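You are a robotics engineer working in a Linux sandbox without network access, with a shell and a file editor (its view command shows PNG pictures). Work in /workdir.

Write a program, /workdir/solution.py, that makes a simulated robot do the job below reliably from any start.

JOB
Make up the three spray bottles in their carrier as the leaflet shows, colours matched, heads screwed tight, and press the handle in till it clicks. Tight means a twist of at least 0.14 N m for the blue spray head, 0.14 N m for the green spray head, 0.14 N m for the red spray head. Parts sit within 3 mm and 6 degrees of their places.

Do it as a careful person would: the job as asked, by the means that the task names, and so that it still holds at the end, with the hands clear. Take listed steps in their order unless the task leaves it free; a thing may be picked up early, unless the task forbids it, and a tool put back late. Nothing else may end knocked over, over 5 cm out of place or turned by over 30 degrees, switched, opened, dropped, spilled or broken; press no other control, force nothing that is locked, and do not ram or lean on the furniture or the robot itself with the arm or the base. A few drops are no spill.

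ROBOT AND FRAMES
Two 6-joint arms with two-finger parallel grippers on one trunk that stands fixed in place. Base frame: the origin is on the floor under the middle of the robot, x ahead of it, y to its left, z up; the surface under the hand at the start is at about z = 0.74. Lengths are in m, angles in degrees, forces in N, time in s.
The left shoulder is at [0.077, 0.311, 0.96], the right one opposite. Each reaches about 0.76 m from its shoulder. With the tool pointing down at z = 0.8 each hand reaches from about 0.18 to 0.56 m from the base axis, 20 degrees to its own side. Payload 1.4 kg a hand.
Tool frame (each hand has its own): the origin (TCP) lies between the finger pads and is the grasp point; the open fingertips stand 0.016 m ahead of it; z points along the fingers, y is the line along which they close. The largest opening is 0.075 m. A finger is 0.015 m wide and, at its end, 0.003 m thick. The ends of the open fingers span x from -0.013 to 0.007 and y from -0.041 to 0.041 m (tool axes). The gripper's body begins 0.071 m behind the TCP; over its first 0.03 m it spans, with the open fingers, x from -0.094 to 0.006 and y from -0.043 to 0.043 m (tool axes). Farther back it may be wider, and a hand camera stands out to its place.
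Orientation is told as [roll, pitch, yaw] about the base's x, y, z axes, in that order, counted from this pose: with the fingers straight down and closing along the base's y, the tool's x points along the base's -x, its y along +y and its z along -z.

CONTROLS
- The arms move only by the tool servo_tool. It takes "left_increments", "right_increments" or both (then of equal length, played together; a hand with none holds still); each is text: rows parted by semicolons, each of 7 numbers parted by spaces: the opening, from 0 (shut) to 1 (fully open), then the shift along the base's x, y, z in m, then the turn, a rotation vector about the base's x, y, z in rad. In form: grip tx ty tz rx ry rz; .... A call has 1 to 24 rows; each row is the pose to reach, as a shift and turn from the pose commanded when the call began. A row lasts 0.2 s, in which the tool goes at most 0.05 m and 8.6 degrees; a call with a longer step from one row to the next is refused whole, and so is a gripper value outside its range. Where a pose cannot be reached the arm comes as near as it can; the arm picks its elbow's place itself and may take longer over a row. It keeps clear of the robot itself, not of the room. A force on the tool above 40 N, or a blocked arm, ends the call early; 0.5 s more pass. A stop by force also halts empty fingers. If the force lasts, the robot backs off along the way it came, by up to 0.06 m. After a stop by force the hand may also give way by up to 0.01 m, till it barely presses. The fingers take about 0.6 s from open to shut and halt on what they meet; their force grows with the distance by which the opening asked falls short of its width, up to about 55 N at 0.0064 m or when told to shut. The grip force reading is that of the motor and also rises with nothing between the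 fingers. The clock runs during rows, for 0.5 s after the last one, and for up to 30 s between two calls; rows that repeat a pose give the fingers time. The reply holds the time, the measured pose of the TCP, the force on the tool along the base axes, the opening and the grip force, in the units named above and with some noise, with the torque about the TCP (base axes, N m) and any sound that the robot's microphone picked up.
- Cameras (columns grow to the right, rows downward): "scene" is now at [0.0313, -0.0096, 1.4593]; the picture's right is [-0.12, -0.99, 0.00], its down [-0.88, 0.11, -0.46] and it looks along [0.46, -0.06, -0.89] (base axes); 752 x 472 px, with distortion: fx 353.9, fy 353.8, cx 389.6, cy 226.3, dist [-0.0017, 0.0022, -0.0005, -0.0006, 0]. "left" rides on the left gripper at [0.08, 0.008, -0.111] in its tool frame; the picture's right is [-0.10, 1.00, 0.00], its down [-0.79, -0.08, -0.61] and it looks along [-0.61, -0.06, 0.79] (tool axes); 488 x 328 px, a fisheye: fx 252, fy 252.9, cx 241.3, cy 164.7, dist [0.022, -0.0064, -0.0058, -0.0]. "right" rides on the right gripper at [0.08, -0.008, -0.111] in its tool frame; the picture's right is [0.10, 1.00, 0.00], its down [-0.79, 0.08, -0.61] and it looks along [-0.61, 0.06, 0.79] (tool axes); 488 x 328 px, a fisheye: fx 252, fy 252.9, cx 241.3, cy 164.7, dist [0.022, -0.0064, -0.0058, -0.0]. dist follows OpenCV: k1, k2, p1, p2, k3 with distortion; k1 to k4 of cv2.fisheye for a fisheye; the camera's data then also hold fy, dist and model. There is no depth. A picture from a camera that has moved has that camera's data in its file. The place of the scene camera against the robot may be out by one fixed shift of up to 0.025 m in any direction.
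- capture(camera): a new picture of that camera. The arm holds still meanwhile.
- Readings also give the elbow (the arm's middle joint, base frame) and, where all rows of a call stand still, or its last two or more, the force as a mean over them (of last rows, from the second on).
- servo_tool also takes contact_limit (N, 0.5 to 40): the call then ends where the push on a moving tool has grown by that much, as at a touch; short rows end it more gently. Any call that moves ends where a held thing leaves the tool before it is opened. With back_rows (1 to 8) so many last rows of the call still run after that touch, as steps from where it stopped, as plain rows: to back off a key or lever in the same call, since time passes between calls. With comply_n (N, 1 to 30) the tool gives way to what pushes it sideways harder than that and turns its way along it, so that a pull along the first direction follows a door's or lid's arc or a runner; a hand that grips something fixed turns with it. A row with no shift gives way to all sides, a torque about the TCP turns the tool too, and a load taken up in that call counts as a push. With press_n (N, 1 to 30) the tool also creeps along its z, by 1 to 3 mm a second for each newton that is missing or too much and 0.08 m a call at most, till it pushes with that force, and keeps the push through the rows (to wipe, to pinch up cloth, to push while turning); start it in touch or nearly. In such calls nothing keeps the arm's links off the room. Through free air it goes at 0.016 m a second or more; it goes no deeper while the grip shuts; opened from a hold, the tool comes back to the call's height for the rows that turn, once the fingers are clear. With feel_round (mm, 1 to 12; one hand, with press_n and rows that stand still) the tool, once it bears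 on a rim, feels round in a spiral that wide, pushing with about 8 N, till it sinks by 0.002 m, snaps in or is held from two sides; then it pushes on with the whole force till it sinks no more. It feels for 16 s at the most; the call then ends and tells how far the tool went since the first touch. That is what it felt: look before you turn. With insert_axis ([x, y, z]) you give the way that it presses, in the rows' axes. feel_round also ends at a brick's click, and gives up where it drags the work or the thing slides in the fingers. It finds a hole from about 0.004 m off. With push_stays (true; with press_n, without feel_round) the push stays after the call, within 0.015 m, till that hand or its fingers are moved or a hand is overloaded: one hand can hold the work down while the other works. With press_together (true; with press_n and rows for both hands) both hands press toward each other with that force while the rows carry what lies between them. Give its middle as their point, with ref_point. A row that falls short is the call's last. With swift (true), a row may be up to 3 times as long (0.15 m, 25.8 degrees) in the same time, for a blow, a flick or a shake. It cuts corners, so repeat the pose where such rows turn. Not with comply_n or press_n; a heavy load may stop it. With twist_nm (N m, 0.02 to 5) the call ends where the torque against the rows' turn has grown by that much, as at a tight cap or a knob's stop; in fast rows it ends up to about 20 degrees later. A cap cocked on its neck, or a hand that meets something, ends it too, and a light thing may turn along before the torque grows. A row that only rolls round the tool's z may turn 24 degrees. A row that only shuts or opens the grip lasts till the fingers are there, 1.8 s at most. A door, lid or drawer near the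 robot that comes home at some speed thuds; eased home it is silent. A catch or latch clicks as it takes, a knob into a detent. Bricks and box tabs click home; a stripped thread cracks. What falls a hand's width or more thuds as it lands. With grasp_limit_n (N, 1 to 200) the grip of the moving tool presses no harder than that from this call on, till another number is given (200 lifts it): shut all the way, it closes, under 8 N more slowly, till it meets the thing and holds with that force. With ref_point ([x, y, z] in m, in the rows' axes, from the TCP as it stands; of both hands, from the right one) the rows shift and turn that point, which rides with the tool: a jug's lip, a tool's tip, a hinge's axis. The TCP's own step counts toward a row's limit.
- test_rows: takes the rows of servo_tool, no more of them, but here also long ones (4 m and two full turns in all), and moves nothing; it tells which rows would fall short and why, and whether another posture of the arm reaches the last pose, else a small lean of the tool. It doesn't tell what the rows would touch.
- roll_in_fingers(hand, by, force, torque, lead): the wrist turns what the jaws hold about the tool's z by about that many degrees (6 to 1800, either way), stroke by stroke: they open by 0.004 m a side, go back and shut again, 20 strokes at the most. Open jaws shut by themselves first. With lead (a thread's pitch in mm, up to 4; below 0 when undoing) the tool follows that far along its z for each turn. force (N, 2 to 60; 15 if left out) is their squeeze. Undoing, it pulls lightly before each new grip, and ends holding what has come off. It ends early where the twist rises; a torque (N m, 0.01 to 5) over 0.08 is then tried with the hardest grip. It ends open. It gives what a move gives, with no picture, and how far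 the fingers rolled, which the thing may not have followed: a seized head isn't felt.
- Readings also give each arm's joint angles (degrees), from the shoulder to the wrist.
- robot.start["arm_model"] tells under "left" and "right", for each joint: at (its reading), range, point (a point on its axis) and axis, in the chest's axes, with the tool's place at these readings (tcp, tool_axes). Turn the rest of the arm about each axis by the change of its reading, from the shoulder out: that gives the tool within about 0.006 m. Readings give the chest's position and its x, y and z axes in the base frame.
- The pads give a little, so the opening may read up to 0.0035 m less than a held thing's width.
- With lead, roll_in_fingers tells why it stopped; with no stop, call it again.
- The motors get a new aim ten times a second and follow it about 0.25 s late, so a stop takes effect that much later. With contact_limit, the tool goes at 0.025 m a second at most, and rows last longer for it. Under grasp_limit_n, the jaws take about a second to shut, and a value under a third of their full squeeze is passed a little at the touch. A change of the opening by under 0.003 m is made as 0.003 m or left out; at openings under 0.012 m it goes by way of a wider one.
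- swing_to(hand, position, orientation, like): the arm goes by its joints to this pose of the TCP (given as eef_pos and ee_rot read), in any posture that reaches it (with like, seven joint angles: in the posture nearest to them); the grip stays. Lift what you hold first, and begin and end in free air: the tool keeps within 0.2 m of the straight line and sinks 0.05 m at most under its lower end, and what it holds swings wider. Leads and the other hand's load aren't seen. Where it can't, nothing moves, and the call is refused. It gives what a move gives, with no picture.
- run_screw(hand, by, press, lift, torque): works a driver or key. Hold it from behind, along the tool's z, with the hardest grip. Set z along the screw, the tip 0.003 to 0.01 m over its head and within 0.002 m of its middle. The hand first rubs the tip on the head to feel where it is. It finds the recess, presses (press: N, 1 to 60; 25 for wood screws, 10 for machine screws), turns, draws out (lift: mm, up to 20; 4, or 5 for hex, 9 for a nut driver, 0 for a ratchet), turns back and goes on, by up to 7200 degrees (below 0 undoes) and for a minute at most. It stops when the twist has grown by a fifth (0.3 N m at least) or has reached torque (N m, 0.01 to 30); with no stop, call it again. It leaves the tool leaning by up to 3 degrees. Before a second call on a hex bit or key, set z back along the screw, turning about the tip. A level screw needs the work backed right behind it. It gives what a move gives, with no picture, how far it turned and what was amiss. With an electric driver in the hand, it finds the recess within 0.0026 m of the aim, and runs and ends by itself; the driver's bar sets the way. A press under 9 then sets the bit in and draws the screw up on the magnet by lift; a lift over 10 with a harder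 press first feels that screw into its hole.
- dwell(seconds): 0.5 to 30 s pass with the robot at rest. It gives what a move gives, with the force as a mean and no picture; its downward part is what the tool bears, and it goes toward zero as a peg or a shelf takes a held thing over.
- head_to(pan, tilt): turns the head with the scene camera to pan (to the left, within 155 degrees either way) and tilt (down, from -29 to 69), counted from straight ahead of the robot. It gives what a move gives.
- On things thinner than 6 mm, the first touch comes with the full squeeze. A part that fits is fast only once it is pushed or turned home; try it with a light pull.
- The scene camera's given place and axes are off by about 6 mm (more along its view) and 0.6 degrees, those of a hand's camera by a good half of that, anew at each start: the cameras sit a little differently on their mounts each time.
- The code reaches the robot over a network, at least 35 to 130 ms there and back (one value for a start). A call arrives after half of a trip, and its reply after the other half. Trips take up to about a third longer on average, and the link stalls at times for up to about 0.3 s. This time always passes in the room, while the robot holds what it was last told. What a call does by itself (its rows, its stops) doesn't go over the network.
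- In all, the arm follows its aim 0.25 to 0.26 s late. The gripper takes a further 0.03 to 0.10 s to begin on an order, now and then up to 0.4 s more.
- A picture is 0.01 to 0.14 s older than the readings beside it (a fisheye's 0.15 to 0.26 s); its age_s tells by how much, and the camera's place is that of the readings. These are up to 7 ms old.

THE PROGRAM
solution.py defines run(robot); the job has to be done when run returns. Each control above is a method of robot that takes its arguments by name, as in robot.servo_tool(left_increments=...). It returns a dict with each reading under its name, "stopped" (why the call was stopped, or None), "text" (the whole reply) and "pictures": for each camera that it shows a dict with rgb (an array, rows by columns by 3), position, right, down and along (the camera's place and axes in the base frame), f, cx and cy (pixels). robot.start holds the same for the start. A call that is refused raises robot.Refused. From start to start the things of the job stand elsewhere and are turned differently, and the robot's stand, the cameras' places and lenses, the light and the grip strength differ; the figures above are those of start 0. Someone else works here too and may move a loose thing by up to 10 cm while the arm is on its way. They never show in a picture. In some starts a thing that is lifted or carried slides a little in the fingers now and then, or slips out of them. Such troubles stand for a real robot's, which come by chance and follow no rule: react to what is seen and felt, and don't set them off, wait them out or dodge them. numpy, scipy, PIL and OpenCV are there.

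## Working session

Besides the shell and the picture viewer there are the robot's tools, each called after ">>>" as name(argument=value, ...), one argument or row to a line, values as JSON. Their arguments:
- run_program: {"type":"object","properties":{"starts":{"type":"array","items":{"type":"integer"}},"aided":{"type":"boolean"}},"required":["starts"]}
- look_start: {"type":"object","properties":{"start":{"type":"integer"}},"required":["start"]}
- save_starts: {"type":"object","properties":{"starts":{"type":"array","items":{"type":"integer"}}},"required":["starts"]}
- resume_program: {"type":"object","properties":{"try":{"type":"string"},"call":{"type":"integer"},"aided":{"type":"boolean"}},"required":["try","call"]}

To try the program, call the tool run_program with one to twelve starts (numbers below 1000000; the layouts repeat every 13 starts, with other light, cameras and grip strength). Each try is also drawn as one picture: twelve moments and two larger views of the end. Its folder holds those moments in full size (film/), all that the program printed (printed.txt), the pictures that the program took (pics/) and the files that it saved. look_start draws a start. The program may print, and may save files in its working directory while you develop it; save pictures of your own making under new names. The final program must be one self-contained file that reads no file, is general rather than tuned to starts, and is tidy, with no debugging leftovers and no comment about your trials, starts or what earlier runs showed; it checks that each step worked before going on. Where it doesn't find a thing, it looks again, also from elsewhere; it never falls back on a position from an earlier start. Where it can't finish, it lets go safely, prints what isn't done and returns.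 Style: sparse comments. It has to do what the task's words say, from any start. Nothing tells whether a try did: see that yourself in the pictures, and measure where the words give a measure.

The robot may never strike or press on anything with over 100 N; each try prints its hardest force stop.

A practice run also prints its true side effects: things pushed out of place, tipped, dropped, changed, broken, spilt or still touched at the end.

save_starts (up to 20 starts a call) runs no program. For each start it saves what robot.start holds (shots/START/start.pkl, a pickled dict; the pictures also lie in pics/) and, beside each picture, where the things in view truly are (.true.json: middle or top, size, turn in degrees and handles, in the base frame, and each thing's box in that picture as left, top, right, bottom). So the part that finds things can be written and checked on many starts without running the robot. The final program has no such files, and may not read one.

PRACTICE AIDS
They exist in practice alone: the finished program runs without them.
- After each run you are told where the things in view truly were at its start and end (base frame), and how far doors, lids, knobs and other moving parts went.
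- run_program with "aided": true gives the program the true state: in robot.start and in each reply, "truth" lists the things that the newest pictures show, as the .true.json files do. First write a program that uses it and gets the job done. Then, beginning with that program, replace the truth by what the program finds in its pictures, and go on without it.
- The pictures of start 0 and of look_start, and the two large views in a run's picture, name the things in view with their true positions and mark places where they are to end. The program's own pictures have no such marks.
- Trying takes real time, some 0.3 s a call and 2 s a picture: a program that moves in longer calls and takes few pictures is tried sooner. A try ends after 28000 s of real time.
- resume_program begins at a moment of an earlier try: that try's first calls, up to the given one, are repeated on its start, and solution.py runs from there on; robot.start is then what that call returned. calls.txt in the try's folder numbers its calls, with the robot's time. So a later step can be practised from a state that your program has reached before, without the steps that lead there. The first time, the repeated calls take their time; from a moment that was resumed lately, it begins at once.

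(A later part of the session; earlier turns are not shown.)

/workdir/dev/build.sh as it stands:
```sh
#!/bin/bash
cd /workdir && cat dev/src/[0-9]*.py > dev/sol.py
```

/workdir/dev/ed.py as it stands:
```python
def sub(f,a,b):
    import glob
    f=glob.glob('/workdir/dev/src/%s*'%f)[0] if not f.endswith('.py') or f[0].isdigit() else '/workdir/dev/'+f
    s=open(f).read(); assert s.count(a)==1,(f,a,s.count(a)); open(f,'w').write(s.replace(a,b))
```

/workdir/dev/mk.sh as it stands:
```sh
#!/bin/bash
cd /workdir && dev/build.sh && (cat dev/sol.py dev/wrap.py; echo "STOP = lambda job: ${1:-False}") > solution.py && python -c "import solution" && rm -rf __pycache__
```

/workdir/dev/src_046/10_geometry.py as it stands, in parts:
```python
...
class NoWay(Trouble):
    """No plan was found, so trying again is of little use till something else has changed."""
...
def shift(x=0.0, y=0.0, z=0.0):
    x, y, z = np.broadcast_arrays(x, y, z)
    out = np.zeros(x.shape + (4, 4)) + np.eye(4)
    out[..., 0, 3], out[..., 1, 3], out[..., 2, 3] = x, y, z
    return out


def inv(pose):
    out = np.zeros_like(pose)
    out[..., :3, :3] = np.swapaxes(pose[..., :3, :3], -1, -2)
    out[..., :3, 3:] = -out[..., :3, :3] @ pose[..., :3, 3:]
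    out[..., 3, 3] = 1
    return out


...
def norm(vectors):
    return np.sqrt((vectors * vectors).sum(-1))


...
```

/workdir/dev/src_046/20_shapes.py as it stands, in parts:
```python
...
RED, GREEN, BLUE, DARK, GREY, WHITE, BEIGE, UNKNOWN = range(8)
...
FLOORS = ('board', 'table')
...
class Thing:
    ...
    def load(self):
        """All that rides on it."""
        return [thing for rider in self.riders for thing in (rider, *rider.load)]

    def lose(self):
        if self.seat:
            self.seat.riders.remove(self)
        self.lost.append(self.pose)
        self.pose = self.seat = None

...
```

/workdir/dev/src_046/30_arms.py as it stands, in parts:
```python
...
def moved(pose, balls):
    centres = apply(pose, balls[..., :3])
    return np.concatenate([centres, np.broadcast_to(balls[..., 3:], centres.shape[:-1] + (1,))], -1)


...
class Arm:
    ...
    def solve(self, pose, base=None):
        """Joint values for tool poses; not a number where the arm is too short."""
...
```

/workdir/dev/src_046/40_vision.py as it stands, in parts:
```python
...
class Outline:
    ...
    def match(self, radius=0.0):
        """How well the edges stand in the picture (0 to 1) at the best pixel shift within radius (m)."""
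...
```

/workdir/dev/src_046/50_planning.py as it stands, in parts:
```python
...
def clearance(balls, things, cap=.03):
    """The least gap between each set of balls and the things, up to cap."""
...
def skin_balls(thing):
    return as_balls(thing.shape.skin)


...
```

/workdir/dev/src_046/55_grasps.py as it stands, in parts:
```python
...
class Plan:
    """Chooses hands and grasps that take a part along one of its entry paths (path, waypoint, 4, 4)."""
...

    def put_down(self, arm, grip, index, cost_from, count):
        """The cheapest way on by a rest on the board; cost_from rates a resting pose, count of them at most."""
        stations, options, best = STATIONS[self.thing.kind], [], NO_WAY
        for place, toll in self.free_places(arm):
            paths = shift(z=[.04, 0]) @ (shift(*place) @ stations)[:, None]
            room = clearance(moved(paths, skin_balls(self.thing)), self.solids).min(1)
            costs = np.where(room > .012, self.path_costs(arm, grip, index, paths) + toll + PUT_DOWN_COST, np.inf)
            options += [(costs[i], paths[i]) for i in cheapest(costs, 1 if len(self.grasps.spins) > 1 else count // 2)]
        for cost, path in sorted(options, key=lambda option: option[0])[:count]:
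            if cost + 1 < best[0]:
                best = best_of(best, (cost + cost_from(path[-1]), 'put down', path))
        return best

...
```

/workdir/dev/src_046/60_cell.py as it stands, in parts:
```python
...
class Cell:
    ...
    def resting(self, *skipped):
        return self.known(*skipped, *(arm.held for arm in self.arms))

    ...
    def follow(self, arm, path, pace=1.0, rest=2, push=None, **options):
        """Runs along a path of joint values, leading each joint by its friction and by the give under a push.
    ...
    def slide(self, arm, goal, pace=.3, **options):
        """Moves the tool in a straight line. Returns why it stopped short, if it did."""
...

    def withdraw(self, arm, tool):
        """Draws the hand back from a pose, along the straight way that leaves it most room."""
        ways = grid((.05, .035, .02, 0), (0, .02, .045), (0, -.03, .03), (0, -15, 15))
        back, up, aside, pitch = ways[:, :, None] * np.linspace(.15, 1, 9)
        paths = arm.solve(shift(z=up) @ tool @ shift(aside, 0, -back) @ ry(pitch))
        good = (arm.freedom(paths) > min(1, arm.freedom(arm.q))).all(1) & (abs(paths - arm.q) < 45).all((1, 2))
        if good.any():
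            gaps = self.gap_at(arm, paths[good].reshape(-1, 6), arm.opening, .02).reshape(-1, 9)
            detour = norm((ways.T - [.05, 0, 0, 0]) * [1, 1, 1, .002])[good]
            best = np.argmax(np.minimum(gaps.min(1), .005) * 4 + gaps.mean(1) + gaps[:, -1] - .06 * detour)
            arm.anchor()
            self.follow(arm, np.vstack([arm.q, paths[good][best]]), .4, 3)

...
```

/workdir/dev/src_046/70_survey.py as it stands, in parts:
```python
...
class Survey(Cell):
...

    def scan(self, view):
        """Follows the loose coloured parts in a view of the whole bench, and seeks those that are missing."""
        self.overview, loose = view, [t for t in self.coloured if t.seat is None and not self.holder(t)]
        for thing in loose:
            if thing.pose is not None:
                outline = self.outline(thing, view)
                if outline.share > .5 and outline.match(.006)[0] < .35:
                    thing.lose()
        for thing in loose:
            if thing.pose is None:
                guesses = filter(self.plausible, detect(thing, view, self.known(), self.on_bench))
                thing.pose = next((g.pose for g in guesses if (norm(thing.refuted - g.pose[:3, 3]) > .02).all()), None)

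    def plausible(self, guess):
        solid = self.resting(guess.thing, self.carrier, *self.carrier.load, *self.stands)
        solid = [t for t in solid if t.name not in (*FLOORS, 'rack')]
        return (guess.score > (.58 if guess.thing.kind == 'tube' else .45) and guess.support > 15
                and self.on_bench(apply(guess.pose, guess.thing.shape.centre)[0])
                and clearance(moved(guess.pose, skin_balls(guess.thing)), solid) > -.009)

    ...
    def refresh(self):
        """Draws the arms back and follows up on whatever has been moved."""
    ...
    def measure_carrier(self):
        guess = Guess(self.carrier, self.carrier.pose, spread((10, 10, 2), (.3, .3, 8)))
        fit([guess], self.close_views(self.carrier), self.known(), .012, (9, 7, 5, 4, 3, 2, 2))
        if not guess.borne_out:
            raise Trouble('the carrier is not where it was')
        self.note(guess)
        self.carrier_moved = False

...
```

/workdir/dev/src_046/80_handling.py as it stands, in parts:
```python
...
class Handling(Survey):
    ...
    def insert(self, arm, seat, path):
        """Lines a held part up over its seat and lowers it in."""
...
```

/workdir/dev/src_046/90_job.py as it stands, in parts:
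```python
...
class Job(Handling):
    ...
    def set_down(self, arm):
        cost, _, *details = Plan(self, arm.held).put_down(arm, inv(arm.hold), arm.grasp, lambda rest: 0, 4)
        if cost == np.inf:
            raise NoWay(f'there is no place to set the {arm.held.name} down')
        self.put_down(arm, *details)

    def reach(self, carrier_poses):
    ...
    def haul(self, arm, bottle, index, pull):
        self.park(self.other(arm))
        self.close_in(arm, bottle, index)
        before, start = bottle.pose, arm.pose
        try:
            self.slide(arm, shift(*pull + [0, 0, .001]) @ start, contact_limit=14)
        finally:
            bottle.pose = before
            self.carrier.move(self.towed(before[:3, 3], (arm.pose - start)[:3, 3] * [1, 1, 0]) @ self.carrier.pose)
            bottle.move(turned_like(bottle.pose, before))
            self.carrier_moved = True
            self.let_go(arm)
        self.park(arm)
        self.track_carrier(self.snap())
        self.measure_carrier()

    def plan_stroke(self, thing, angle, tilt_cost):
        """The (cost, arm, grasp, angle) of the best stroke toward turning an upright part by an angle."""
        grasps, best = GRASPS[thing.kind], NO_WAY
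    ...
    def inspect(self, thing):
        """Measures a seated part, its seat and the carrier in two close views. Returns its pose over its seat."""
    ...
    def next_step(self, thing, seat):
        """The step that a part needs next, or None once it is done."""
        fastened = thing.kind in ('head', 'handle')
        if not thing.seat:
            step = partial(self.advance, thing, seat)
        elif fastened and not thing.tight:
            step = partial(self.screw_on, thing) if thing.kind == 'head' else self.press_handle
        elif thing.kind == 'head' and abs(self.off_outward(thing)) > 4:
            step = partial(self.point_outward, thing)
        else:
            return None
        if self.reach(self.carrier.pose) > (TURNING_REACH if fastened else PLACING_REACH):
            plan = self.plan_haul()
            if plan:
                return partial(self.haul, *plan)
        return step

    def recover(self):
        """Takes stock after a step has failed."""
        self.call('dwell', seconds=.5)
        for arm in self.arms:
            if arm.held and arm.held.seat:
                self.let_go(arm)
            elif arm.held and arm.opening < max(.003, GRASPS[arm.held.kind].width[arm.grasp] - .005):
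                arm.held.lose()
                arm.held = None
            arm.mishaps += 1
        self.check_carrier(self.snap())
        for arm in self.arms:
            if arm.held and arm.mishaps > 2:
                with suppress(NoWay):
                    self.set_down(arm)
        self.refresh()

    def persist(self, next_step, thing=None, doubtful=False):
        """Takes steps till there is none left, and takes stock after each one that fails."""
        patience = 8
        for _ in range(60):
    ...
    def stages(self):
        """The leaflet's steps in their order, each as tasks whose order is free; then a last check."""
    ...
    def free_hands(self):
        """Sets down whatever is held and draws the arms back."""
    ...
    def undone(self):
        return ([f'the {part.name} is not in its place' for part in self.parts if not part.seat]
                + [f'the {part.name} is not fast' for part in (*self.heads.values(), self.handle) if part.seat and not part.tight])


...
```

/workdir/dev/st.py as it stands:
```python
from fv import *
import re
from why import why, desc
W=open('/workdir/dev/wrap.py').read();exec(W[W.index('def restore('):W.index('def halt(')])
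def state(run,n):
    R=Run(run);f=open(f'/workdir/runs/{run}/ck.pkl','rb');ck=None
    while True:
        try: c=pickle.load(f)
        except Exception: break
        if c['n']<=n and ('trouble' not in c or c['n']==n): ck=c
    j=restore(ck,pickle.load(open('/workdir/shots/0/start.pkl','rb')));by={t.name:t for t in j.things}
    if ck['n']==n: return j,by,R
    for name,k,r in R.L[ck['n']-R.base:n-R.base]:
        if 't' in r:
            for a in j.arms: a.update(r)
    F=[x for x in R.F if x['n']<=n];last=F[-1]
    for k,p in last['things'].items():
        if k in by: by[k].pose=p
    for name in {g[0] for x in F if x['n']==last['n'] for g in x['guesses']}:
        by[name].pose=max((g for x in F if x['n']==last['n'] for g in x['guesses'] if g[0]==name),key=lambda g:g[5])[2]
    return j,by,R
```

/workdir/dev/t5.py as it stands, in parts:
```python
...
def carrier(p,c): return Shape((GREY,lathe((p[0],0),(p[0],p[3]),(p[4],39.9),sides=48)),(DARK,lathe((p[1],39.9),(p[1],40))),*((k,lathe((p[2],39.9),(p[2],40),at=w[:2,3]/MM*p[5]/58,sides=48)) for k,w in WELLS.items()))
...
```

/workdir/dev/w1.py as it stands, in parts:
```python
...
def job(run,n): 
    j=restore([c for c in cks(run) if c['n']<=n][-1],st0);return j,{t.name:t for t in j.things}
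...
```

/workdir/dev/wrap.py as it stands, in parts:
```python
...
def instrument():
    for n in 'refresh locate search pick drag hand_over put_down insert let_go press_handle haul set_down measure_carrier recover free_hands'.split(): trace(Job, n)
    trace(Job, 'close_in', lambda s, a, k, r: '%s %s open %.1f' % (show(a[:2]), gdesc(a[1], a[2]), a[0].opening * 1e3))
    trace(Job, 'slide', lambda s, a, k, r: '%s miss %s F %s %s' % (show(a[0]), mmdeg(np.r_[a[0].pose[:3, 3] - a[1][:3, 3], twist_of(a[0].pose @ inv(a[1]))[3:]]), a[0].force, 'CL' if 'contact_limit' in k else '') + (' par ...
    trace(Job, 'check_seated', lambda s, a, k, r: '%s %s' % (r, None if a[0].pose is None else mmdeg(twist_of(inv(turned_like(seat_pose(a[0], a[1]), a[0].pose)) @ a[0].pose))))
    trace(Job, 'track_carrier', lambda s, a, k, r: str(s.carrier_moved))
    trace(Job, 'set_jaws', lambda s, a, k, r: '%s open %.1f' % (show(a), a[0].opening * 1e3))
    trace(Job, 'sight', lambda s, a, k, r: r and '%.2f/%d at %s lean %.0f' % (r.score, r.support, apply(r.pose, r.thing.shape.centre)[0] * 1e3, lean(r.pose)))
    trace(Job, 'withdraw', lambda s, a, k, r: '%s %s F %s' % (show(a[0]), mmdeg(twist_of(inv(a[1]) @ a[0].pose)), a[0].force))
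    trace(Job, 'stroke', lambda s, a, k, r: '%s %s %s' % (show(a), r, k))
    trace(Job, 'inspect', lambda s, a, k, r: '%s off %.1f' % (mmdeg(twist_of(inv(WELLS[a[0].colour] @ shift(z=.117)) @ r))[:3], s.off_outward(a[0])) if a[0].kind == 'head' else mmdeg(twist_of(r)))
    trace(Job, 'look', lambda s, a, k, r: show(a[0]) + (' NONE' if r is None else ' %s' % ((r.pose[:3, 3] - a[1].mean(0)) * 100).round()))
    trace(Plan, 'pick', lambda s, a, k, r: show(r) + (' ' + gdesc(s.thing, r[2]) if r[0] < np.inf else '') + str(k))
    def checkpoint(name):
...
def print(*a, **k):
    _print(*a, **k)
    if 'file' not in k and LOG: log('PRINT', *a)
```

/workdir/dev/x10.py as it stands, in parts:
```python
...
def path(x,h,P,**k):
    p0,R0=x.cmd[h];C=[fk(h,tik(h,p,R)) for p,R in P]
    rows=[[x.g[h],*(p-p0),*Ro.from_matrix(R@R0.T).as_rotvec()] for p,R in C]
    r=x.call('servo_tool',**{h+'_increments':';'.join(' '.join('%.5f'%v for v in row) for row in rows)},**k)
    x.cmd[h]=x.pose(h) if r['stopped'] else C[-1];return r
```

```bash
cd /workdir; for f in runs/0{3,4}*/log.txt; do awk -v f=$f '/===== haul/{h=1} h&&/close_in/{c=$0} h&&c&&/slide.*part/{print f, substr(c,15,50), substr($0,14,110); h=0; c=""}' $f; done | cut -c1-190 | tail -40; grep -n -B22 -A3 "PRINT Trying again: the green head is not" runs/046_start45/log.txt | cut -c1-170 | head -120
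```

```text
runs/036_start9/log.txt close_in (R,green bottle) w52 t60 open 49.8  slide R miss [18.1 -4.6 10.2 -0.6 -4.1 -2.8] F [ 5.5 -1.3  0.7] CL part [23.3 -5.5 10.4]
runs/037_start30/log.txt close_in (L,green bottle) w52 t60 open 49.3  slide L miss [12.1 -5.2 12.2 -0.8 -5.2 -0.3] F [ 4.3 -3.1  0.1] CL part [18.7 -6.2 12.5]
runs/037_start38/log.txt close_in (L,red bottle) w52 t60 open 49.9  slide L miss [  4.6 -10.1   8.7  -3.5  -1.4  -0.1] F [ 3.5 -3.8 -0.6] CL part [  6.5 -14.6   8.8]
runs/042_start43/log.txt close_in (R,green bottle) w52 t60 open 49.9  slide R miss [17.2 -8.6  9.8 -1.  -4.3 -3.5] F [ 5.5 -2.1  0.9] CL part [ 22.5 -10.1  10. ]
runs/042_start48/log.txt close_in (L,green bottle) w52 t60 open 49.4  slide L miss [16.2 -1.1 11.9 -0.7 -4.8  1.1] F [ 4.6 -1.1  0.3] CL part [22.3 -2.  12.2]
runs/046_start48/log.txt close_in (L,green bottle) w52 t60 open 48.6  slide L miss [24.8 -3.7 26.5 -2.6 -7.5  2.4] F [ 6.3 -0.7  1.2] CL part [34.6 -6.8 27.3]
runs/046_start48/log.txt close_in (R,red bottle) w52 t60 open 49.8  slide R miss [13.1 -4.4  2.3 -1.  -2.6 -2.2] F [ 3.5 -1.8 -0.1] CL part [16.4 -5.7  2.4]
runs/046_start51/log.txt close_in (L,red bottle) w52 t60 open 49.5  slide L miss [ 4.3 -9.9  7.3 -3.8 -1.7  0. ] F [ 4.5 -3.9  0.6] CL part [  6.6 -14.9   7.5]
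runs/046_start56/log.txt close_in (L,green bottle) w52 t60 open 49.9  slide L miss [18.7 -7.1 15.8 -1.5 -7.5 -0.6] F [ 4.7 -2.7  2.4] CL part [28.7 -9.1 16.5]
390- 374  774.9   slide L miss [ 0.3 -0.4  2.1 -0.2  0.1 -0.2] F [-0.9  1.6 -1.2]  part [ 0.  -0.9  2.1]
391- 375  776.1   slide L miss [ 0.2 -0.8  1.9  0.   0.   0.1] F [0.2 0.1 0.6]  part [ 0.1 -0.8  1.9]
392- 376  777.3   slide L miss [-0.3  0.8 -2.3  0.2  0.1 -0.2] F [ 1.  -1.3  0.7]  part [-0.6  1.3 -2.3]
393- 377  778.5   slide L miss [-0.5  0.2 -0.1 -0.1 -0.2 -0. ] F [-1.1  1.4 -0.8]  part [-0.1 -0.  -0.1]
394- 378  780.2   slide L miss [ 0.5  0.4 -0.8  0.2  0.2  0.4] F [ 0.9 -0.9  0.6] CL part [ 0.1  0.9 -0.8]
395- 379  785.9   slide L miss [-0.6 -0.3  1.5  0.1  0.  -0.2] F [0.2 0.1 0.4] CL part [-0.6 -0.1  1.5]
396- 379  785.9  let_go L
397- 380  787.1   set_jaws (L,0.03) open 30.4
398- 381  790.1   withdraw L [-43.1   1.8 -64.9  -0.3   0.   -0.2] F [-0.2  0.4 -0.8]
399- 383  790.1   fit check_seated dip tube 3 0.59/68 [ 0.3 -0.  -0.2 -0.1  0.7  0. ] | red bottle 0.28/114 [ 0.1 -0.4 -0.5 -1.   0.2  0. ]
400- 383  790.1   fit check_seated dip tube 3 0.57/67 [ 0.2  0.3 -2.6 -0.5  1.1 -0. ] | red bottle 0.30/113 [-0.1  0.  -0.2 -1.2  0.6  0. ]
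401- 383  790.1  check_seated True [-1.1  0.5  0.3  0.3  1.  -0. ]
402- 383  790.1  ===== advance green head green bottle
403- 383  790.1  refresh
404- 386  797.7  locate green head
405- 388  801.7   look R [-9. -1. 14.]
406- 390  806.7   look R [-3. 19. 10.]
407- 390  806.7    fit sight green head 0.83/286 [-10.   -1.7   2.1  -1.9  -1.5  -0.2]
408- 390  806.7    fit sight green head 0.83/286 [-0.6 -0.2  0.4  0.2 -0.8  0.1]
409- 390  806.7    fit sight green head 0.59/269 [-1.8 -0.3  1.6  6.6  2.3  2.1]
410- 390  806.7    fit sight green head 0.19/268 [  7.6   2.8 -10.    4.    1.4   0.1]
411- 390  806.7   sight None
412: 390  806.7  PRINT Trying again: the green head is not where it was.
413- 390  806.7  ===== recover
414- 390  806.7  recover
415- 392  815.1   refresh
--
435- 407  877.7    look R [ -3. -27.  11.]
436- 407  877.7     fit sight green head 0.18/10 [-9.9  1.1 -0.3 -0.8 -1.3 -0.4]
437- 407  877.7     fit sight green head 0.16/27 [ 3.8  0.5 -2.6  0.6  0.8  1.8]
438- 407  877.7     fit sight green head 0.13/47 [14.8 17.3 -2.1  1.1  4.7 11.9]
439- 407  877.7     fit sight green head 0.19/55 [-2.1 19.1  4.7  2.9  8.4 14.7]
440- 407  877.7     fit sight green head 0.06/60 [-1.8 -0.8 -3.6 -1.6  3.2  3.2]
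441- 407  877.7    sight None
442- 409  893.1    look R [-2. -8. 20.]
443- 412  900.3    look R [-1.  8. 20.]
444- 412  900.3     fit sight green head 0.83/195 [-9.5 -2.7  1.2 -3.1 -1.6  0.1]
445- 412  900.3     fit sight green head 0.83/194 [ 0.1 -0.4 -0.1  0.4 -1.6 -0.5]
446- 412  900.3     fit sight green head 0.83/194 [ 0.1 -0.3 -0.2  0.3 -0.8 -0.5]
447- 412  900.3     fit sight green head 0.54/230 [ 0.5 -0.5 -2.7  7.  -1.6  3.1]
448- 412  900.3     fit sight green head 0.13/213 [ 1.7  5.7 -5.  -6.1  0.9 -1.4]
449- 412  900.3    sight 0.83/194 at [ 489.2 -490.9  763.4] lean 99
450- 414  904.3   look R [-7.  7. 14.]
451- 416  909.7   look R [ -5. -11.  18.]
452- 416  909.7    fit sight green head 0.88/298 [-0.2  1.   0.7  1.9  0.3  0.2]
453- 416  909.7    fit sight green head 0.87/298 [-0.5  0.2  1.1  2.  -0.3  0.7]
454- 416  909.7    fit sight green head 0.60/293 [-2.2  2.2  2.2 -0.1  0.8 -0.3]
455- 416  909.7    fit sight green head 0.11/288 [  6.2  -7.4 -13.7   6.3  -3.7   3.1]
456- 416  909.7   sight None
457: 416  909.7  PRINT Trying again: the green head is not where it was.
458- 416  909.7  ===== recover
459- 416  909.7  recover
460- 418  917.4   refresh
461- 420  921.5  ===== advance green head green bottle
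462- 420  921.5  refresh
463- 421  921.5  locate green head
464- 421  921.5   search green head ()
465- 423  927.5    look R [-12.   5.  18.]
466- 425  931.7    look R [ -7. -11.  17.]
467- 425  931.7     fit sight green head 0.89/291 [-8.7 -1.7  1.7 -0.9 -1.3  0.4]
468- 425  931.7     fit sight green head 0.89/290 [ 0.7 -0.2 -0.3  1.8 -1.3  1. ]
469- 425  931.7     fit sight green head 0.59/255 [-1.4  1.7  1.2  6.9 -1.   1.5]
470- 425  931.7     fit sight green head 0.14/280 [-2.4  1.5  2.6  2.   1.7 -0.7]
471- 425  931.7    sight 0.89/290 at [ 489.9 -489.9  764. ] lean 98
472- 427  934.0   look R [ -7. -11.  17.]
473- 429  938.7   look R [-7.  7. 14.]
474- 429  938.7    fit sight green head 0.90/296 [-0.7 -0.2 -0.1 -0.6  0.1 -0.5]
475- 429  938.7    fit sight green head 0.90/296 [-0.4 -0.1  0.3 -0.3 -1.3 -0.7]
476- 429  938.7    fit sight green head 0.90/296 [-0.4 -0.2  0.5 -0.4 -1.3 -0.9]
477- 429  938.7    fit sight green head 0.56/295 [-1.4 -1.3  1.6 -0.6 -0.4 -0.3]
478- 429  938.7   sight None
479: 429  938.7  PRINT Trying again: the green head is not where it was.
480- 429  938.7  ===== recover
481- 429  938.7  recover
482- 431  946.0   refresh
483- 433  948.9  ===== advance green head green bottle
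484- 433  948.9  refresh
485- 434  948.9  locate green head
486- 434  948.9   search green head ()
487- 436  955.0    look R [-12.   5.  17.]
488- 438  959.2    look R [ -7. -11.  18.]
489- 438  959.2     fit sight green head 0.89/288 [-8.8 -1.9  1.3 -1.3 -0.9  0.2]
490- 438  959.2     fit sight green head 0.89/288 [ 0.4 -0.4 -0.5  0.8 -0.9  0.7]
491- 438  959.2     fit sight green head 0.59/267 [-2.2  1.7  2.4  0.9  0.7  0.1]
492- 438  959.2     fit sight green head 0.15/280 [-2.9  1.6  5.1 -0.8 -0.5  0.3]
493- 438  959.2    sight 0.89/288 at [ 489.8 -490.1  763.6] lean 98
494- 440  963.9   look R [-9.  4. 13.]
495- 442  968.9   look R [-1. -8. 20.]
496- 442  968.9    fit sight green head 0.91/300 [-0.6  0.1  0.4  0.3 -0.2 -0.1]
497- 442  968.9    fit sight green head 0.91/300 [ 0.6 -0.3 -0.2  1.  -0.3  0.6]
498- 442  968.9    fit sight green head 0.58/290 [-1.5  1.2  1.8 -4.5  1.  -1.1]
499- 442  968.9    fit sight green head 0.13/265 [  9.6  -7.4  -4.7 -11.1  -3.2  -4.4]
500- 442  968.9   sight None
501: 442  968.9  PRINT Trying again: the green head is not where it was.
502- 442  968.9  ===== recover
503- 442  968.9  recover
504- 444  975.9   refresh
505- 446  980.2  ===== advance green head green bottle
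506- 446  980.2  refresh
507- 447  980.2  locate green head
508- 447  980.2   search green head ()
509- 449  986.2    look R [-12.   5.  18.]
510- 451  990.5    look R [ -8. -11.  18.]
511- 451  990.5     fit sight green head 0.87/290 [-9.  -1.8  1.3 -1.2 -1.1  0.2]
512- 451  990.5     fit sight green head 0.87/289 [ 0.4 -0.4 -0.2  1.8 -1.   0.8]
513- 451  990.5     fit sight green head 0.59/261 [-1.   1.   0.4  5.8 -0.9  1.2]
514- 451  990.5     fit sight green head 0.14/278 [-1.5  0.8  2.   0.4 -0.9  1. ]
515- 451  990.5    sight 0.87/289 at [ 489.7 -490.   763.4] lean 98
516- 453  992.8   look R [ -7. -11.  17.]
517- 455  997.8   look R [-7.  7. 14.]
518- 455  997.8    fit sight green head 0.89/294 [-0.3  0.   0.4 -0.1 -0.6 -0.1]
519- 455  997.8    fit sight green head 0.89/295 [-0.6 -0.2  0.4 -0.3 -1.4 -1. ]
520- 455  997.8    fit sight green head 0.59/292 [-0.5 -1.3  0.1  4.4 -0.2  1.4]
521- 455  997.8    fit sight green head 0.58/295 [-1.1 -1.3  0.8  2.6 -0.8 -0. ]
522- 455  997.8   sight None
523: 455  997.8  PRINT Trying again: the green head is not where it was.
524- 455  997.8  ===== recover
525- 455  997.8  recover
526- 457 1004.8   refresh
```

```bash
cd /workdir/dev; cat w1.py | head -30; cat > /tmp/a.py <<'EOF'
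import sys; sys.path.insert(0, '/workdir/dev')
from w1 import *
j = job('046_start45', 383)
f = open('/workdir/runs/046_start45/fits.pkl', 'rb')
while True:
    r = pickle.load(f)
    if r['n'] == 390: break
name, start, pose, *_ = r['guesses'][0]
t = j.heads[GREEN]
for o in j.resting(t):
    c = clearance(moved(pose, skin_balls(t)), [o])
    if c < .02: print(o.name, c, o.centre)
EOF
OMP_NUM_THREADS=1 python /tmp/a.py
```

```text
from st import *
def cks(run):
    f=open(f'/workdir/runs/{run}/ck.pkl','rb');C=[]
    while True:
        try: C.append(pickle.load(f))
        except Exception: return C
st0=pickle.load(open('/workdir/shots/0/start.pkl','rb'))
def job(run,n): 
    j=restore([c for c in cks(run) if c['n']<=n][-1],st0);return j,{t.name:t for t in j.things}
if __name__=='__main__':
  np.set_printoptions(precision=3,suppress=True,linewidth=200)
  for run,n in (('042_start48',712),('042_start48',750),('036_start9',762)):
    j,by=job(run,n);a=j.arms[1];t=by['blue head'];base=a.base+a.errors[6:9]
    print(run,n,'err',a.errors[:9],'centre',t.centre,'r',norm((t.centre-base)[:2]))
    for nm,p in dict(collar=(0,0,8),tail=(-28,0,58),nozzle=(50,0,56),trig=(41,0,4),waist=(0,0,35)).items():
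        w=apply(t.pose,np.array(p)*MM)[0];print('  ',nm,w,'r %.3f'%norm((w-base)[:2]))
  floors=split_floors(j.known())[0]
  for z in (.753,.76,.77,.78,.79):
    best=[]
    for r in np.arange(.68,.78,.002):
        yaw,tilt,roll=grid((-20,-10,0,10,20),range(30,91,3),range(-120,121,10))
        p=base*[1,1,0]+[r*math.cos(.05),r*math.sin(.05),z]
        T=shift(*p)@rz(3+yaw)@ry(-tilt)@DOWN@rz(roll)@shift(z=-.016)
        q=a.solve(T);ok=np.flatnonzero(a.freedom(q)>2.5)
        if len(ok): ok=ok[clearance(a.balls(q[ok],0),floors)>.001]
        if len(ok): best=(r,yaw[ok[0]],tilt[ok[0]],roll[ok[0]],q[ok[0]].round())
    print(z,best)Traceback (most recent call last):
  File "/tmp/a.py", line 9, in <module>
    t = j.heads[GREEN]
        ^^^^^^^
AttributeError: 'tuple' object has no attribute 'heads'
```

```bash
cd /workdir/dev; sed -i "s/^j = job('046_start45', 383)/j, by = job('046_start45', 390)/" /tmp/a.py; OMP_NUM_THREADS=1 python /tmp/a.py; grep -n "head" ../runs/046_start45/log.txt | sed -n 1,3p;  sed -n 526,600p ../runs/046_start45/log.txt | cut -c1-150 | grep -v "look R"
```

```text
blue head -0.009934723213315011 [ 0.431 -0.501  0.765]
board -0.0007082146001048386 [ 0.576 -0.137  0.745]
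rack 0.0037055482864379883 [ 0.418 -0.387  0.759]
table 0.008291784837841987 [ 0.576 -0.137  0.644]
402: 383  790.1  ===== advance green head green bottle
404: 386  797.7  locate green head
407: 390  806.7    fit sight green head 0.83/286 [-10.   -1.7   2.1  -1.9  -1.5  -0.2]
 457 1004.8   refresh
 459 1007.7  ===== advance green head green bottle
 459 1007.7  refresh
 460 1007.7  locate green head
 460 1007.7   search green head ()
 464 1018.0     fit sight green head 0.90/289 [-9.  -2.1  1.5 -1.  -0.8  0.2]
 464 1018.0     fit sight green head 0.89/287 [ 0.9 -0.3 -0.6  0.2 -1.   0.5]
 464 1018.0     fit sight green head 0.59/266 [-1.6  1.4  2.4  0.   0.2  0.1]
 464 1018.0     fit sight green head 0.13/280 [-3.9  2.4  5.3  1.5  1.1 -0.1]
 464 1018.0    sight 0.90/289 at [ 489.6 -490.3  763.8] lean 98
 468 1027.8    fit sight green head 0.91/301 [-0.2  0.7  0.   0.4 -0.4 -0.1]
 468 1027.8    fit sight green head 0.91/301 [ 0.7 -0.4 -0.3  0.9 -0.2  0.6]
 468 1027.8    fit sight green head 0.59/287 [-0.2  0.6  0.2 -1.5  0.3 -0.8]
 468 1027.8    fit sight green head 0.16/278 [  3.6  -3.9 -11.1  -4.3  -7.4   4.7]
 468 1027.8   sight 0.59/287 at [ 485.6 -510.2  762.4] lean 98
 468 1027.8   fit locate red head 0.45/54 [-11.    2.5   7.4  -3.7   0.2   0.7]
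 468 1027.8   fit locate blue head 0.88/265 [-11.    0.5   3.7  -0.2  -4.3   1. ]
 468 1027.8  pick (3.02,R,132) w33 t-60{}
 468 1027.8  pick R green head 132 ()
 470 1041.1    fit confirm green head 0.55/451 [ 0.5 -0.6  0.8 -1.2  0.3 -0.3]
 471 1042.4    slide R miss [ 0.1  0.1 -0.  -0.2  0.2 -0.5] F [ 0.9 -0.7 -0.5] 
 472 1045.6    slide R miss [-1.  -0.3  0.5  0.1 -0.1  0.2] F [-1.4  0.7  0.7] CL
 473 1046.8    slide R miss [ 1.1 -0.5  1.1 -0.4 -0.3 -0.1] F [-0.8 -0.1  0.8] 
 474 1048.0    slide R miss [ 0.1  0.  -0.8 -0.  -0.1  0. ] F [ 0.1 -0.1  0.5] 
 475 1049.7    set_jaws (R,0,40) open 33.3
 475 1049.7   close_in (R,green head) w33 t-60 open 33.3
 476 1052.1   slide R miss [ 0.7 -0.3  0.7  0.   0.  -0. ] F [-0.2  0.2 -1. ]  part [ 0.7 -0.3  0.7]
 477 1052.1   fit measure_hold green head 0.41/148 [-1.9 -0.2  1.5 -0.3 -0.7  2.3]
 477 1052.1   fit measure_hold green head 0.40/161 [ 3.3  2.1  5.2 -0.7 -8.  -3.8]
 477 1052.1   fit measure_hold green head 0.47/140 [ -2.1   4.   -7.7  -6.1  -3.1 -11.7]
 477 1052.1   fit measure_hold green head 0.39/154 [ 4.3  1.3  4.6  3.6 -0.7 -1.1]
 477 1052.1   fit measure_hold green head 0.11/122 [ -2.8   0.   -6.2  -2.1 -13.3   1. ]
 477 1052.1  ===== advance green head green bottle
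 477 1052.1  put_down R
 480 1080.3   fit measure_hold green head 0.43/141 [-1.2 -3.  -1.3 -4.7 -0.6 -2.7]
 480 1080.3   fit measure_hold green head 0.47/157 [ 2.1  4.   6.7  0.5 -4.9  1.2]
 480 1080.3   fit measure_hold green head 0.58/134 [-0.3 -1.8 -7.8  7.9 -6.8 -1.9]
 480 1080.3   fit measure_hold green head 0.19/160 [-0.   9.6  9.8  9.4  0.1  1.1]
 480 1080.3   fit measure_hold green head 0.16/174 [-1.5  0.  -8.7 -3.5  4.1 -5.2]
 481 1083.0   slide R miss [ 1.8 -0.4  0.1  0.1 -0.1 -0.2] F [-0.2  0.   0.2] CL part [ 1.9 -0.4  0.1]
 482 1084.0    !! servo_tool {'stopped': "stopped in row 1 (right hand): the force on the tool changed by as much as was asked; the commanded pose now
 482 1084.0   slide R miss [ 2.6  0.5  8.4  0.6 -0.5 -0.3] F [ 0.1 -0.7  0.2] CL part [2.9 0.6 8.6]
 482 1084.0   let_go R
 483 1085.2    set_jaws (R,0.044) open 44.3
 484 1088.2    withdraw R [-67.5  -1.4 -70.2  -0.5   0.6   0.3] F [ 0.2  0.8 -0.8]
 484 1088.2  ===== advance green head green bottle
 484 1088.2  refresh
 486 1093.1  locate green head
 488 1099.1   look L [-5. 21.  5.]
 490 1104.2   look L [-2. -2. 22.]
 490 1104.2    fit sight green head 0.90/319 [-1.3 -1.6 -2.4  1.   0.8 -0.3]
 490 1104.2    fit sight green head 0.90/318 [ 0.  -1.3  0.2 -0.2  0.2 -1.9]
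 490 1104.2    fit sight green head 0.90/318 [ 0.2 -1.7  0.1 -0.2  0.2 -1.9]
 490 1104.2    fit sight green head 0.90/319 [ 0.1 -1.6  0.1 -0.2  0.3 -2. ]
 490 1104.2    fit sight green head 0.90/318 [ 0.3 -1.3  0.2 -0.2  0.2 -1.6]
 490 1104.2   sight 0.90/318 at [358.2 135.1 760.6] lean 99
 490 1104.2  pick (2.68,R,275) w33 t-60{}
 490 1104.2  pick R green head 275 ()
 494 1116.6    fit confirm green head 0.92/506 [ 0.6 -0.3  2.9 -0.   0.1  0.1]
 495 1119.7    slide R miss [ 1.  -0.5  1.1  0.  -0.3 -0.1] F [-1.5 -1.7  0.6] CL
 496 1121.0    slide R miss [ 0.5  0.6 -0.5 -0.2 -0.3 -0.2] F [-0.8 -1.3  0.6] 
 497 1122.8    set_jaws (R,0,40) open 33.3
 497 1122.8   close_in (R,green head) w33 t-60 open 33.3
 498 1125.2   slide R miss [-0.4 -0.5 -1.6 -0.3  0.2 -0. ] F [ 0.5  0.3 -1.2]  part [-0.4 -0.6 -1.7]
 499 1125.2   fit measure_hold green head 0.85/147 [-0.5 -0.6  1.9 -0.1  0.5 -1.6]
 499 1125.2  ===== advance green head green bottle
 499 1125.2  insert R green bottle
 503 1140.9   look L [-2. 22.  3.]
 505 1144.1   look L [-14.  14.   9.]
 506 1144.1   fit measure_hold green head 0.66/392 [ 0.1  0.6  0.  -0.2  0.2  0.4] | green bottle 0.49/218 [-3.7  0.3  1.1  0.3  0.1  0. ]
 507 1146.3   slide R miss [ 0.1 -0.1 -0.3 -0.   0.4  0.1] F [0.  0.1 0.4]  part [ 0.  -0.1 -0.3]
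```

```bash
cd /workdir/dev; grep -n "class Trouble" -B3 -A14 src/10_geometry.py; grep -n "def bottle_shape" -A14 src/20_shapes.py; grep -n "def borne_out" -B2 -A6 src/40_vision.py; grep -n "class Outline" -A50 src/40_vision.py
```

```text
19-RANDOM = np.random.default_rng(0)
20-
21-
22:class Trouble(Exception):
23-    """A step did not work; the caller may look again and retry."""
24-
25-
26-class OutOfBounds(Trouble):
27-    """The controller would not take the arm along a route."""
28-
29-
30-class NoWay(Trouble):
31-    """No plan was found, so trying again is of little use till something else has changed."""
32-
33-
34-# ---------------------------------------------------------------- geometry
35-
36-def turn(axis, angle):
83:def bottle_shape(colour, with_tube=False):
84-    top = tube_pieces(11)[2:] if with_tube else [(GREY, lathe((10, 132.7), (10, 132.75)))]
85-    return Shape((WHITE, lathe((25.4, 0), (25.9, 13.4))), (colour, lathe((26, 13.4), (26, 89.2))),
86-                 (WHITE, lathe((25.9, 89.2), (25.9, 93.5), (21.6, 104.8))), (WHITE, lathe((13, 104.8), (13, 132.7))), *top)
87-
88-
89-def ring_shape(colour):
90-    outer, inner = (lathe((radius, 0), (radius, 11)).reshape(2, 24, 3) for radius in (19.9, 14.7))
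91-    sectors = (np.hstack([outer[:, [i - 2, i - 1, i]], inner[:, [i - 2, i]]]).reshape(-1, 3) for i in range(0, 24, 2))
92-    return Shape(*((colour, corners) for corners in sectors))
93-
94-
95-def head_shape(colour):
96-    """The nozzle points along x; the origin is the middle of the collar's rim."""
97-    waist = (12, 32.4)
180-
181-    @property
182:    def borne_out(self):
183-        """Whether what shows of the thing, be it little, stands in the pictures."""
184-        return self.agreement > .3 and self.support > 12
185-
186-    @property
187-    def evidence(self):
188-        return (self.score - .2) * self.support ** .5
103:class Outline:
104-    """Samples along the edges that a posed shape should show in a view."""
105-
106-    def __init__(self, view, shape, pose, others, camera=None):
107-        camera = view.pose if camera is None else camera
108-        eye = camera[:3, 3]
109-        sight = shape.points - (eye - pose[:3, 3]) @ pose[:3, :3]
110-        on = np.flatnonzero((shape.face_a * sight).sum(1) * (shape.face_b * sight).sum(1) < 0)
111-        out = np.cross(shape.along[on], unit(sight[on]))
112-        length = norm(out)
113-        out = unit(out) * np.sign((out * (shape.face_a[on] + shape.face_b[on])).sum(1))[:, None] @ pose[:3, :3].T
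114-        points, shade = apply(pose, shape.points[on]), shape.edge_shades[on]
115-        depth = norm(points - eye)
116-        rays = points + out * .0008 - eye
117-        reach, behind = first_hits(eye, rays, [(shape, pose)])
118-        own = np.flatnonzero(((reach - 1) * depth > -.002) & (behind != shade))
119-        points, out, shade, depth, length = points[own], out[own], shade[own], depth[own], length[own]
120-        other_reach, other = first_hits(eye, rays[own], others)
121-        behind = np.where(other_reach < reach[own], other, behind[own])
122-        to_camera = inv(camera)
123-        pixels = view.project(apply(to_camera, points))
124-        step = (view.project(apply(to_camera, points + out * MM)) - pixels) / MM
125-        scale = norm(step) + 1e-9
126-        weight = np.minimum(length * scale / 2, 1.5) * np.where(shade == WHITE, .5, 1)
127-        leeway = np.where((other <= BLUE) | (other == WHITE), .0025, .008)
128-        seen = view.shows(pixels, depth) & ((1 - other_reach) * depth < leeway) & (behind != shade)
129-        self.total = weight.sum() + 1e-9
130-        self.points, self.out, self.pixels, self.scale = points[seen], out[seen], pixels[seen], scale[seen]
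131-        self.normal, self.weight = step[seen] / self.scale[:, None], weight[seen]
132-        self.channel, self.sign = CONTRAST[shade[seen], behind[seen]].T
133-        self.view, self.share = view, self.weight.sum() / self.total
134-        self.trust = self.share / (.25 + .75 * self.share)
135-
136-    def match(self, radius=0.0):
137-        """How well the edges stand in the picture (0 to 1) at the best pixel shift within radius (m)."""
138-        if len(self.weight) < 6:
139-            return 0.0, np.zeros(2)
140-        view, scale = self.view, np.median(self.scale)
141-        pitch = max(1.0, radius * scale / 11)
142-        span = np.arange(-int(radius * scale / pitch), int(radius * scale / pitch) + 1) * pitch
143-        shifts = np.stack(np.meshgrid(span, span), -1).reshape(-1, 2).round()
144-        shifts = shifts[norm(shifts) <= radius * scale + 1]
145-        some = slice(None, None, 1 + len(self.weight) // 90 if radius else 1)
146-        gap = self.normal[some] * max(1.5, .0015 * scale, pitch * .8)
147-        offsets = (shifts @ [1, view.width]).astype(int)[:, None] + self.channel[some] * view.width * view.height
148-        inner, outer = (view.soft.take(((self.pixels[some] + side * gap).round() @ [1, view.width]).astype(int) + offsets,
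149-                                       mode='clip') for side in (-1, 1))
150-        step = np.where(self.sign[some] == 0, 2 * abs(inner - outer), self.sign[some] * (inner - outer))
151-        scores = np.clip(step / 100, -.5, 1) @ self.weight[some] / self.weight[some].sum()
152-        best = np.argmax(scores - .02 * norm(shifts) / (radius * scale + 1))
153-        return scores[best] * self.trust, shifts[best]
```

```bash
cd /workdir/dev; cat > /tmp/e.py <<'EOF'
from ed import sub
sub('10', '''# ---------------------------------------------------------------- geometry
''', '''class Setback(Exception):
    """An earlier step has come undone."""


# ---------------------------------------------------------------- geometry
''')
sub('20', '''    def lose(self):
        if self.seat:
''', '''    def lose(self):
        while self.riders:
            self.riders[0].lose()
        if self.seat:
''')
sub('70', '''        solid = self.resting(guess.thing, self.carrier, *self.carrier.load, *self.stands)
        solid = [t for t in solid if t.name not in (*FLOORS, 'rack')]
''', '''        solid = [t for t in self.resting(guess.thing, self.carrier, *self.carrier.load, *self.stands)
                 if t.name not in (*FLOORS, 'rack') and (guess.score < .7 or t.colour in (None, guess.thing.colour))]
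''')
sub('70', '''        for thing in loose:
            if thing.pose is not None:
                outline = self.outline(thing, view)
                if outline.share > .5 and outline.match(.006)[0] < .35:
                    thing.lose()
''', '''        for thing in loose:
            if thing.pose is not None and self.missing(thing, view):
                thing.lose()
''')
sub('70', '''    def scan(self, view):
''', '''    def missing(self, thing, view):
        outline = self.outline(thing, view)
        return outline.share > .5 and outline.match(.006)[0] < .35

    def scan(self, view):
''')
sub('60', '''    def withdraw(self, arm, tool):
''', '''    def tow(self, arm, pull):
        """Pulls a load along in short steps, each making up for the give of the joints, and then relaxes."""
        path = arm.solve(shift(*np.outer(pull, np.linspace(0, 1, 2 + int(norm(pull) / .012)))) @ arm.pose)
        for step in zip(path, path[1:]):
            if self.follow(arm, np.array(step), .3, rest=0) or norm(arm.force) > 14:
                break
            arm.lag += .7 * (step[1] - arm.q)
        arm.lag, arm.way = np.zeros(6), np.zeros(6)
        self.follow(arm, np.array([arm.q] * 2))

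    def withdraw(self, arm, tool):
''')
sub('90', '''            self.slide(arm, shift(*pull + [0, 0, .001]) @ start, contact_limit=14)
''', '''            self.tow(arm, pull)
''')
sub('90', '''        self.measure_carrier()

    def plan_stroke''', '''        self.measure_carrier()
        self.inspect(bottle)

    def plan_stroke''')
sub('90', '''        fastened = thing.kind in ('head', 'handle')
        if not thing.seat:
''', '''        fastened = thing.kind in ('head', 'handle')
        if seat.pose is None:
            raise Setback
        if not thing.seat:
''')
sub('90', '''                    self.set_down(arm)
        self.refresh()
''', '''                    self.set_down(arm)
        self.refresh()
        for bottle in self.bottles.values():
            if bottle.seat and self.missing(bottle, self.overview):
                self.inspect(bottle)
''')
sub('90', '''        cost, _, *details = Plan(self, arm.held).put_down(arm, inv(arm.hold), arm.grasp, lambda rest: 0, 4)
        if cost == np.inf:
            raise NoWay(f'there is no place to set the {arm.held.name} down')
        self.put_down(arm, *details)
''', '''        for height in (0, .012, .025, .04):
            cost, _, *details = Plan(self, arm.held).put_down(arm, inv(arm.hold), arm.grasp, lambda rest: 0, 4, height)
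            if cost < np.inf:
                return self.put_down(arm, *details)
        raise NoWay(f'there is no place to set the {arm.held.name} down')
''')
sub('55', '''    def put_down(self, arm, grip, index, cost_from, count):''', '''    def put_down(self, arm, grip, index, cost_from, count, height=0):''')
sub('55', '''            paths = shift(z=[.04, 0]) @ (shift(*place) @ stations)[:, None]''', '''            paths = shift(z=[height + .04, height]) @ (shift(*place) @ stations)[:, None]''')
EOF
PYTHONPATH=. python /tmp/e.py; grep -n "def make_up" -A18 src/90_job.py
```

```text
364:    def make_up(self):
365-        for tasks in self.stages():
366-            tasks, spare = list(tasks), len(tasks) + 1
367-            while tasks:
368-                task = tasks.pop(0)
369-                try:
370-                    task()
371-                except Trouble as trouble:
372-                    if not spare:
373-                        raise
374-                    print(f'Left for later: {trouble}.')
375-                    tasks, spare = tasks + [task], spare - 1
376-                    self.free_hands()
377-
378-    def free_hands(self):
379-        """Sets down whatever is held and draws the arms back."""
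380-        def next_step():
381-            steps = [partial(self.set_down, arm) for arm in self.arms if arm.held]
382-            steps += [partial(self.park, arm) for arm in self.arms if travel(arm.q, PARK) > 8]
```

```bash
cd /workdir/dev; cat > /tmp/e.py <<'EOF'
from ed import sub
sub('90', '''        if seat.pose is None:
            raise Setback
''', '''        if thing.kind != 'bottle' and not all(bottle.seat for bottle in self.bottles.values()):
            raise Setback('a bottle has left the carrier')
''')
sub('90', '''    def make_up(self):
        for tasks in self.stages():
            tasks, spare = list(tasks), len(tasks) + 1
            while tasks:
                task = tasks.pop(0)
                try:
                    task()
                except Trouble as trouble:
                    if not spare:
                        raise
                    print(f'Left for later: {trouble}.')
                    tasks, spare = tasks + [task], spare - 1
                    self.free_hands()
''', '''    def work_off(self, tasks):
        tasks, spare = list(tasks), len(tasks) + 1
        while tasks:
            task = tasks.pop(0)
            try:
                task()
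            except Trouble as trouble:
                if not spare:
                    raise
                print(f'Left for later: {trouble}.')
                tasks, spare = tasks + [task], spare - 1
                self.free_hands()

    def make_up(self):
        for _ in range(3):
            try:
                for tasks in self.stages():
                    self.work_off(tasks)
                return
            except Setback as setback:
                print(f'Going back: {setback}.')
                self.free_hands()
''')
EOF
PYTHONPATH=. python /tmp/e.py; sed -i "s/    trace(Job, 'track_carrier'/    trace(Job, 'tow', lambda s, a, k, r: '%s F %s' % (show(a[0]), a[0].force))\n    trace(Job, 'track_carrier'/" wrap.py; python lint.py | grep -v "unused local"; ./mk.sh; cat rs.py; cat st.py | head -40; cat drops.py
```

```text
long 797 134
long 1404 133
long 1560 135
import sys,pickle,json
run,n=sys.argv[1],int(sys.argv[2]);f=open(f'/workdir/runs/{run}/ck.pkl','rb');ck=None
while True:
    try: c=pickle.load(f)
    except Exception: break
    if c['n']<=n and (ck is None or c['n']>ck['n']): ck=c
pickle.dump(ck,open(f'/workdir/dev/resume/{run}_{ck["n"]}.pkl','wb'));print(run,'call',ck['n'],'t',ck['t'],ck['step'])
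from fv import *
import re
from why import why, desc
W=open('/workdir/dev/wrap.py').read();exec(W[W.index('def restore('):W.index('def halt(')])
def state(run,n):
    R=Run(run);f=open(f'/workdir/runs/{run}/ck.pkl','rb');ck=None
    while True:
        try: c=pickle.load(f)
        except Exception: break
        if c['n']<=n and ('trouble' not in c or c['n']==n): ck=c
    j=restore(ck,pickle.load(open('/workdir/shots/0/start.pkl','rb')));by={t.name:t for t in j.things}
    if ck['n']==n: return j,by,R
    for name,k,r in R.L[ck['n']-R.base:n-R.base]:
        if 't' in r:
            for a in j.arms: a.update(r)
    F=[x for x in R.F if x['n']<=n];last=F[-1]
    for k,p in last['things'].items():
        if k in by: by[k].pose=p
    for name in {g[0] for x in F if x['n']==last['n'] for g in x['guesses']}:
        by[name].pose=max((g for x in F if x['n']==last['n'] for g in x['guesses'] if g[0]==name),key=lambda g:g[5])[2]
    return j,by,R

# practice only: lets go of a few parts in mid-carry to exercise the recovery
DROPS = None
_route = Job.run_route
def dropping(self, arm, path, opening, rest):
    global DROPS, RNG
    if DROPS is None:
        RNG = np.random.default_rng(int(abs(sum(TAP.start['left_eef_pos'])) * 1e5))
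        DROPS = [RNG.choice(['dip tube 1', 'dip tube 2', 'dip tube 3', 'handle', 'handle']), RNG.choice([f'{c} {k}' for c in COLOURS.values() for k in ('ring', 'head', 'bottle')])]
    if arm.held and arm.held.name in DROPS:
        DROPS.remove(arm.held.name)
        dense = np.vstack([np.linspace(a, b, 2 + int(travel(a, b))) for a, b in zip(path, path[1:])])
        _route(self, arm, dense[:max(3, int(len(dense) * RNG.uniform(.1, .7)))], opening, 0)
        self.set_jaws(arm, .07); self.set_jaws(arm, 0)
        raise Trouble(f'DROP {arm.held.name} at {(arm.held.centre * 100).round()}')
    _route(self, arm, path, opening, rest)
Job.run_route = dropping
```

```bash
cd /workdir/dev; rm -f resume/*.pkl; python rs.py 046_start48 367; ./mk.sh 'TAP.n > 380 and job.reach(job.carrier.pose) < TURNING_REACH'
```

```text
046_start48 call 367 t 768.8 haul
```

>>> resume_program(
  try="046_start48",
  call=367,
  aided=true,
)

```text
start 48: the program ran to its end; ended at 823 s after 34 calls; force stops 0; side effects: none; picture: runs/047_start48/film.png
truly, at the start (base frame, m): bottle carrier middle [0.546, -0.034, 0.769], turned -45.0 degrees; blue spray bottle middle [0.38, 0.344, 0.815], turned -130.0 degrees; blue neck ring middle [0.269, 0.133, 0.754], turned -173.0 degrees; dip tube middle [0.405, 0.263, 0.822], turned -45.0 degrees; green spray bottle middle [0.293, 0.235, 0.815], turned -149.0 degrees; green neck ring middle [0.391, 0.018, 0.754], turned 12.0 degrees; dip tube middle [0.447, 0.22, 0.822], turned -45.0 degrees; red spray bottle middle [0.374, 0.125, 0.815], turned 87.0 degrees; red neck ring middle [0.43, 0.079, 0.754], turned 52.0 degrees; dip tube middle [0.489, 0.178, 0.822], turned -45.0 degrees; blue spray head middle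 [0.788, -0.276, 0.768], turned 51.0 degrees; green spray head middle [0.573, -0.239, 0.763], turned 117.0 degrees; red spray head middle [0.69, -0.25, 0.791], turned 45.0 degrees; carrying handle middle [0.776, -0.115, 0.864], turned -45.0 degrees; storage label middle [0.313, 0.419, 0.815], turned -45.0 degrees; label feeder middle [0.331, 0.437, 0.777], turned -45.0 degrees
truly, at the end (base frame, m): bottle carrier middle [0.425, 0.007, 0.769], turned -47.0 degrees; blue spray bottle middle [0.468, 0.046, 0.82], turned -129.0 degrees; blue neck ring middle [0.467, 0.046, 0.864], turned 122.0 degrees; dip tube middle [0.37, 0.023, 0.833], turned -116.0 degrees; green spray bottle middle [0.37, 0.023, 0.82], turned 178.0 degrees; green neck ring middle [0.369, 0.023, 0.864], turned -6.0 degrees; dip tube middle [0.467, 0.046, 0.833], turned -75.0 degrees; red spray bottle middle [0.439, -0.05, 0.82], turned 26.0 degrees; red neck ring middle [0.439, -0.049, 0.864], turned 47.0 degrees; dip tube middle [0.439, -0.049, 0.833], turned -64.0 degrees; blue spray head middle [0.788, -0.276, 0.768], turned 51.0 degrees; green spray head middle [0.573, -0.239, 0.763], turned 117.0 degrees; red spray head middle [0.69, -0.25, 0.791], turned 45.0 degrees; carrying handle middle [0.776, -0.115, 0.864], turned -45.0 degrees; tube stand middle [0.446, 0.221, 0.771], turned -45.0 degrees; beige work board middle [0.624, 0.044, 0.744], turned -45.0 degrees
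STOP
401 calls, t 823, real 198, cpu 11
```

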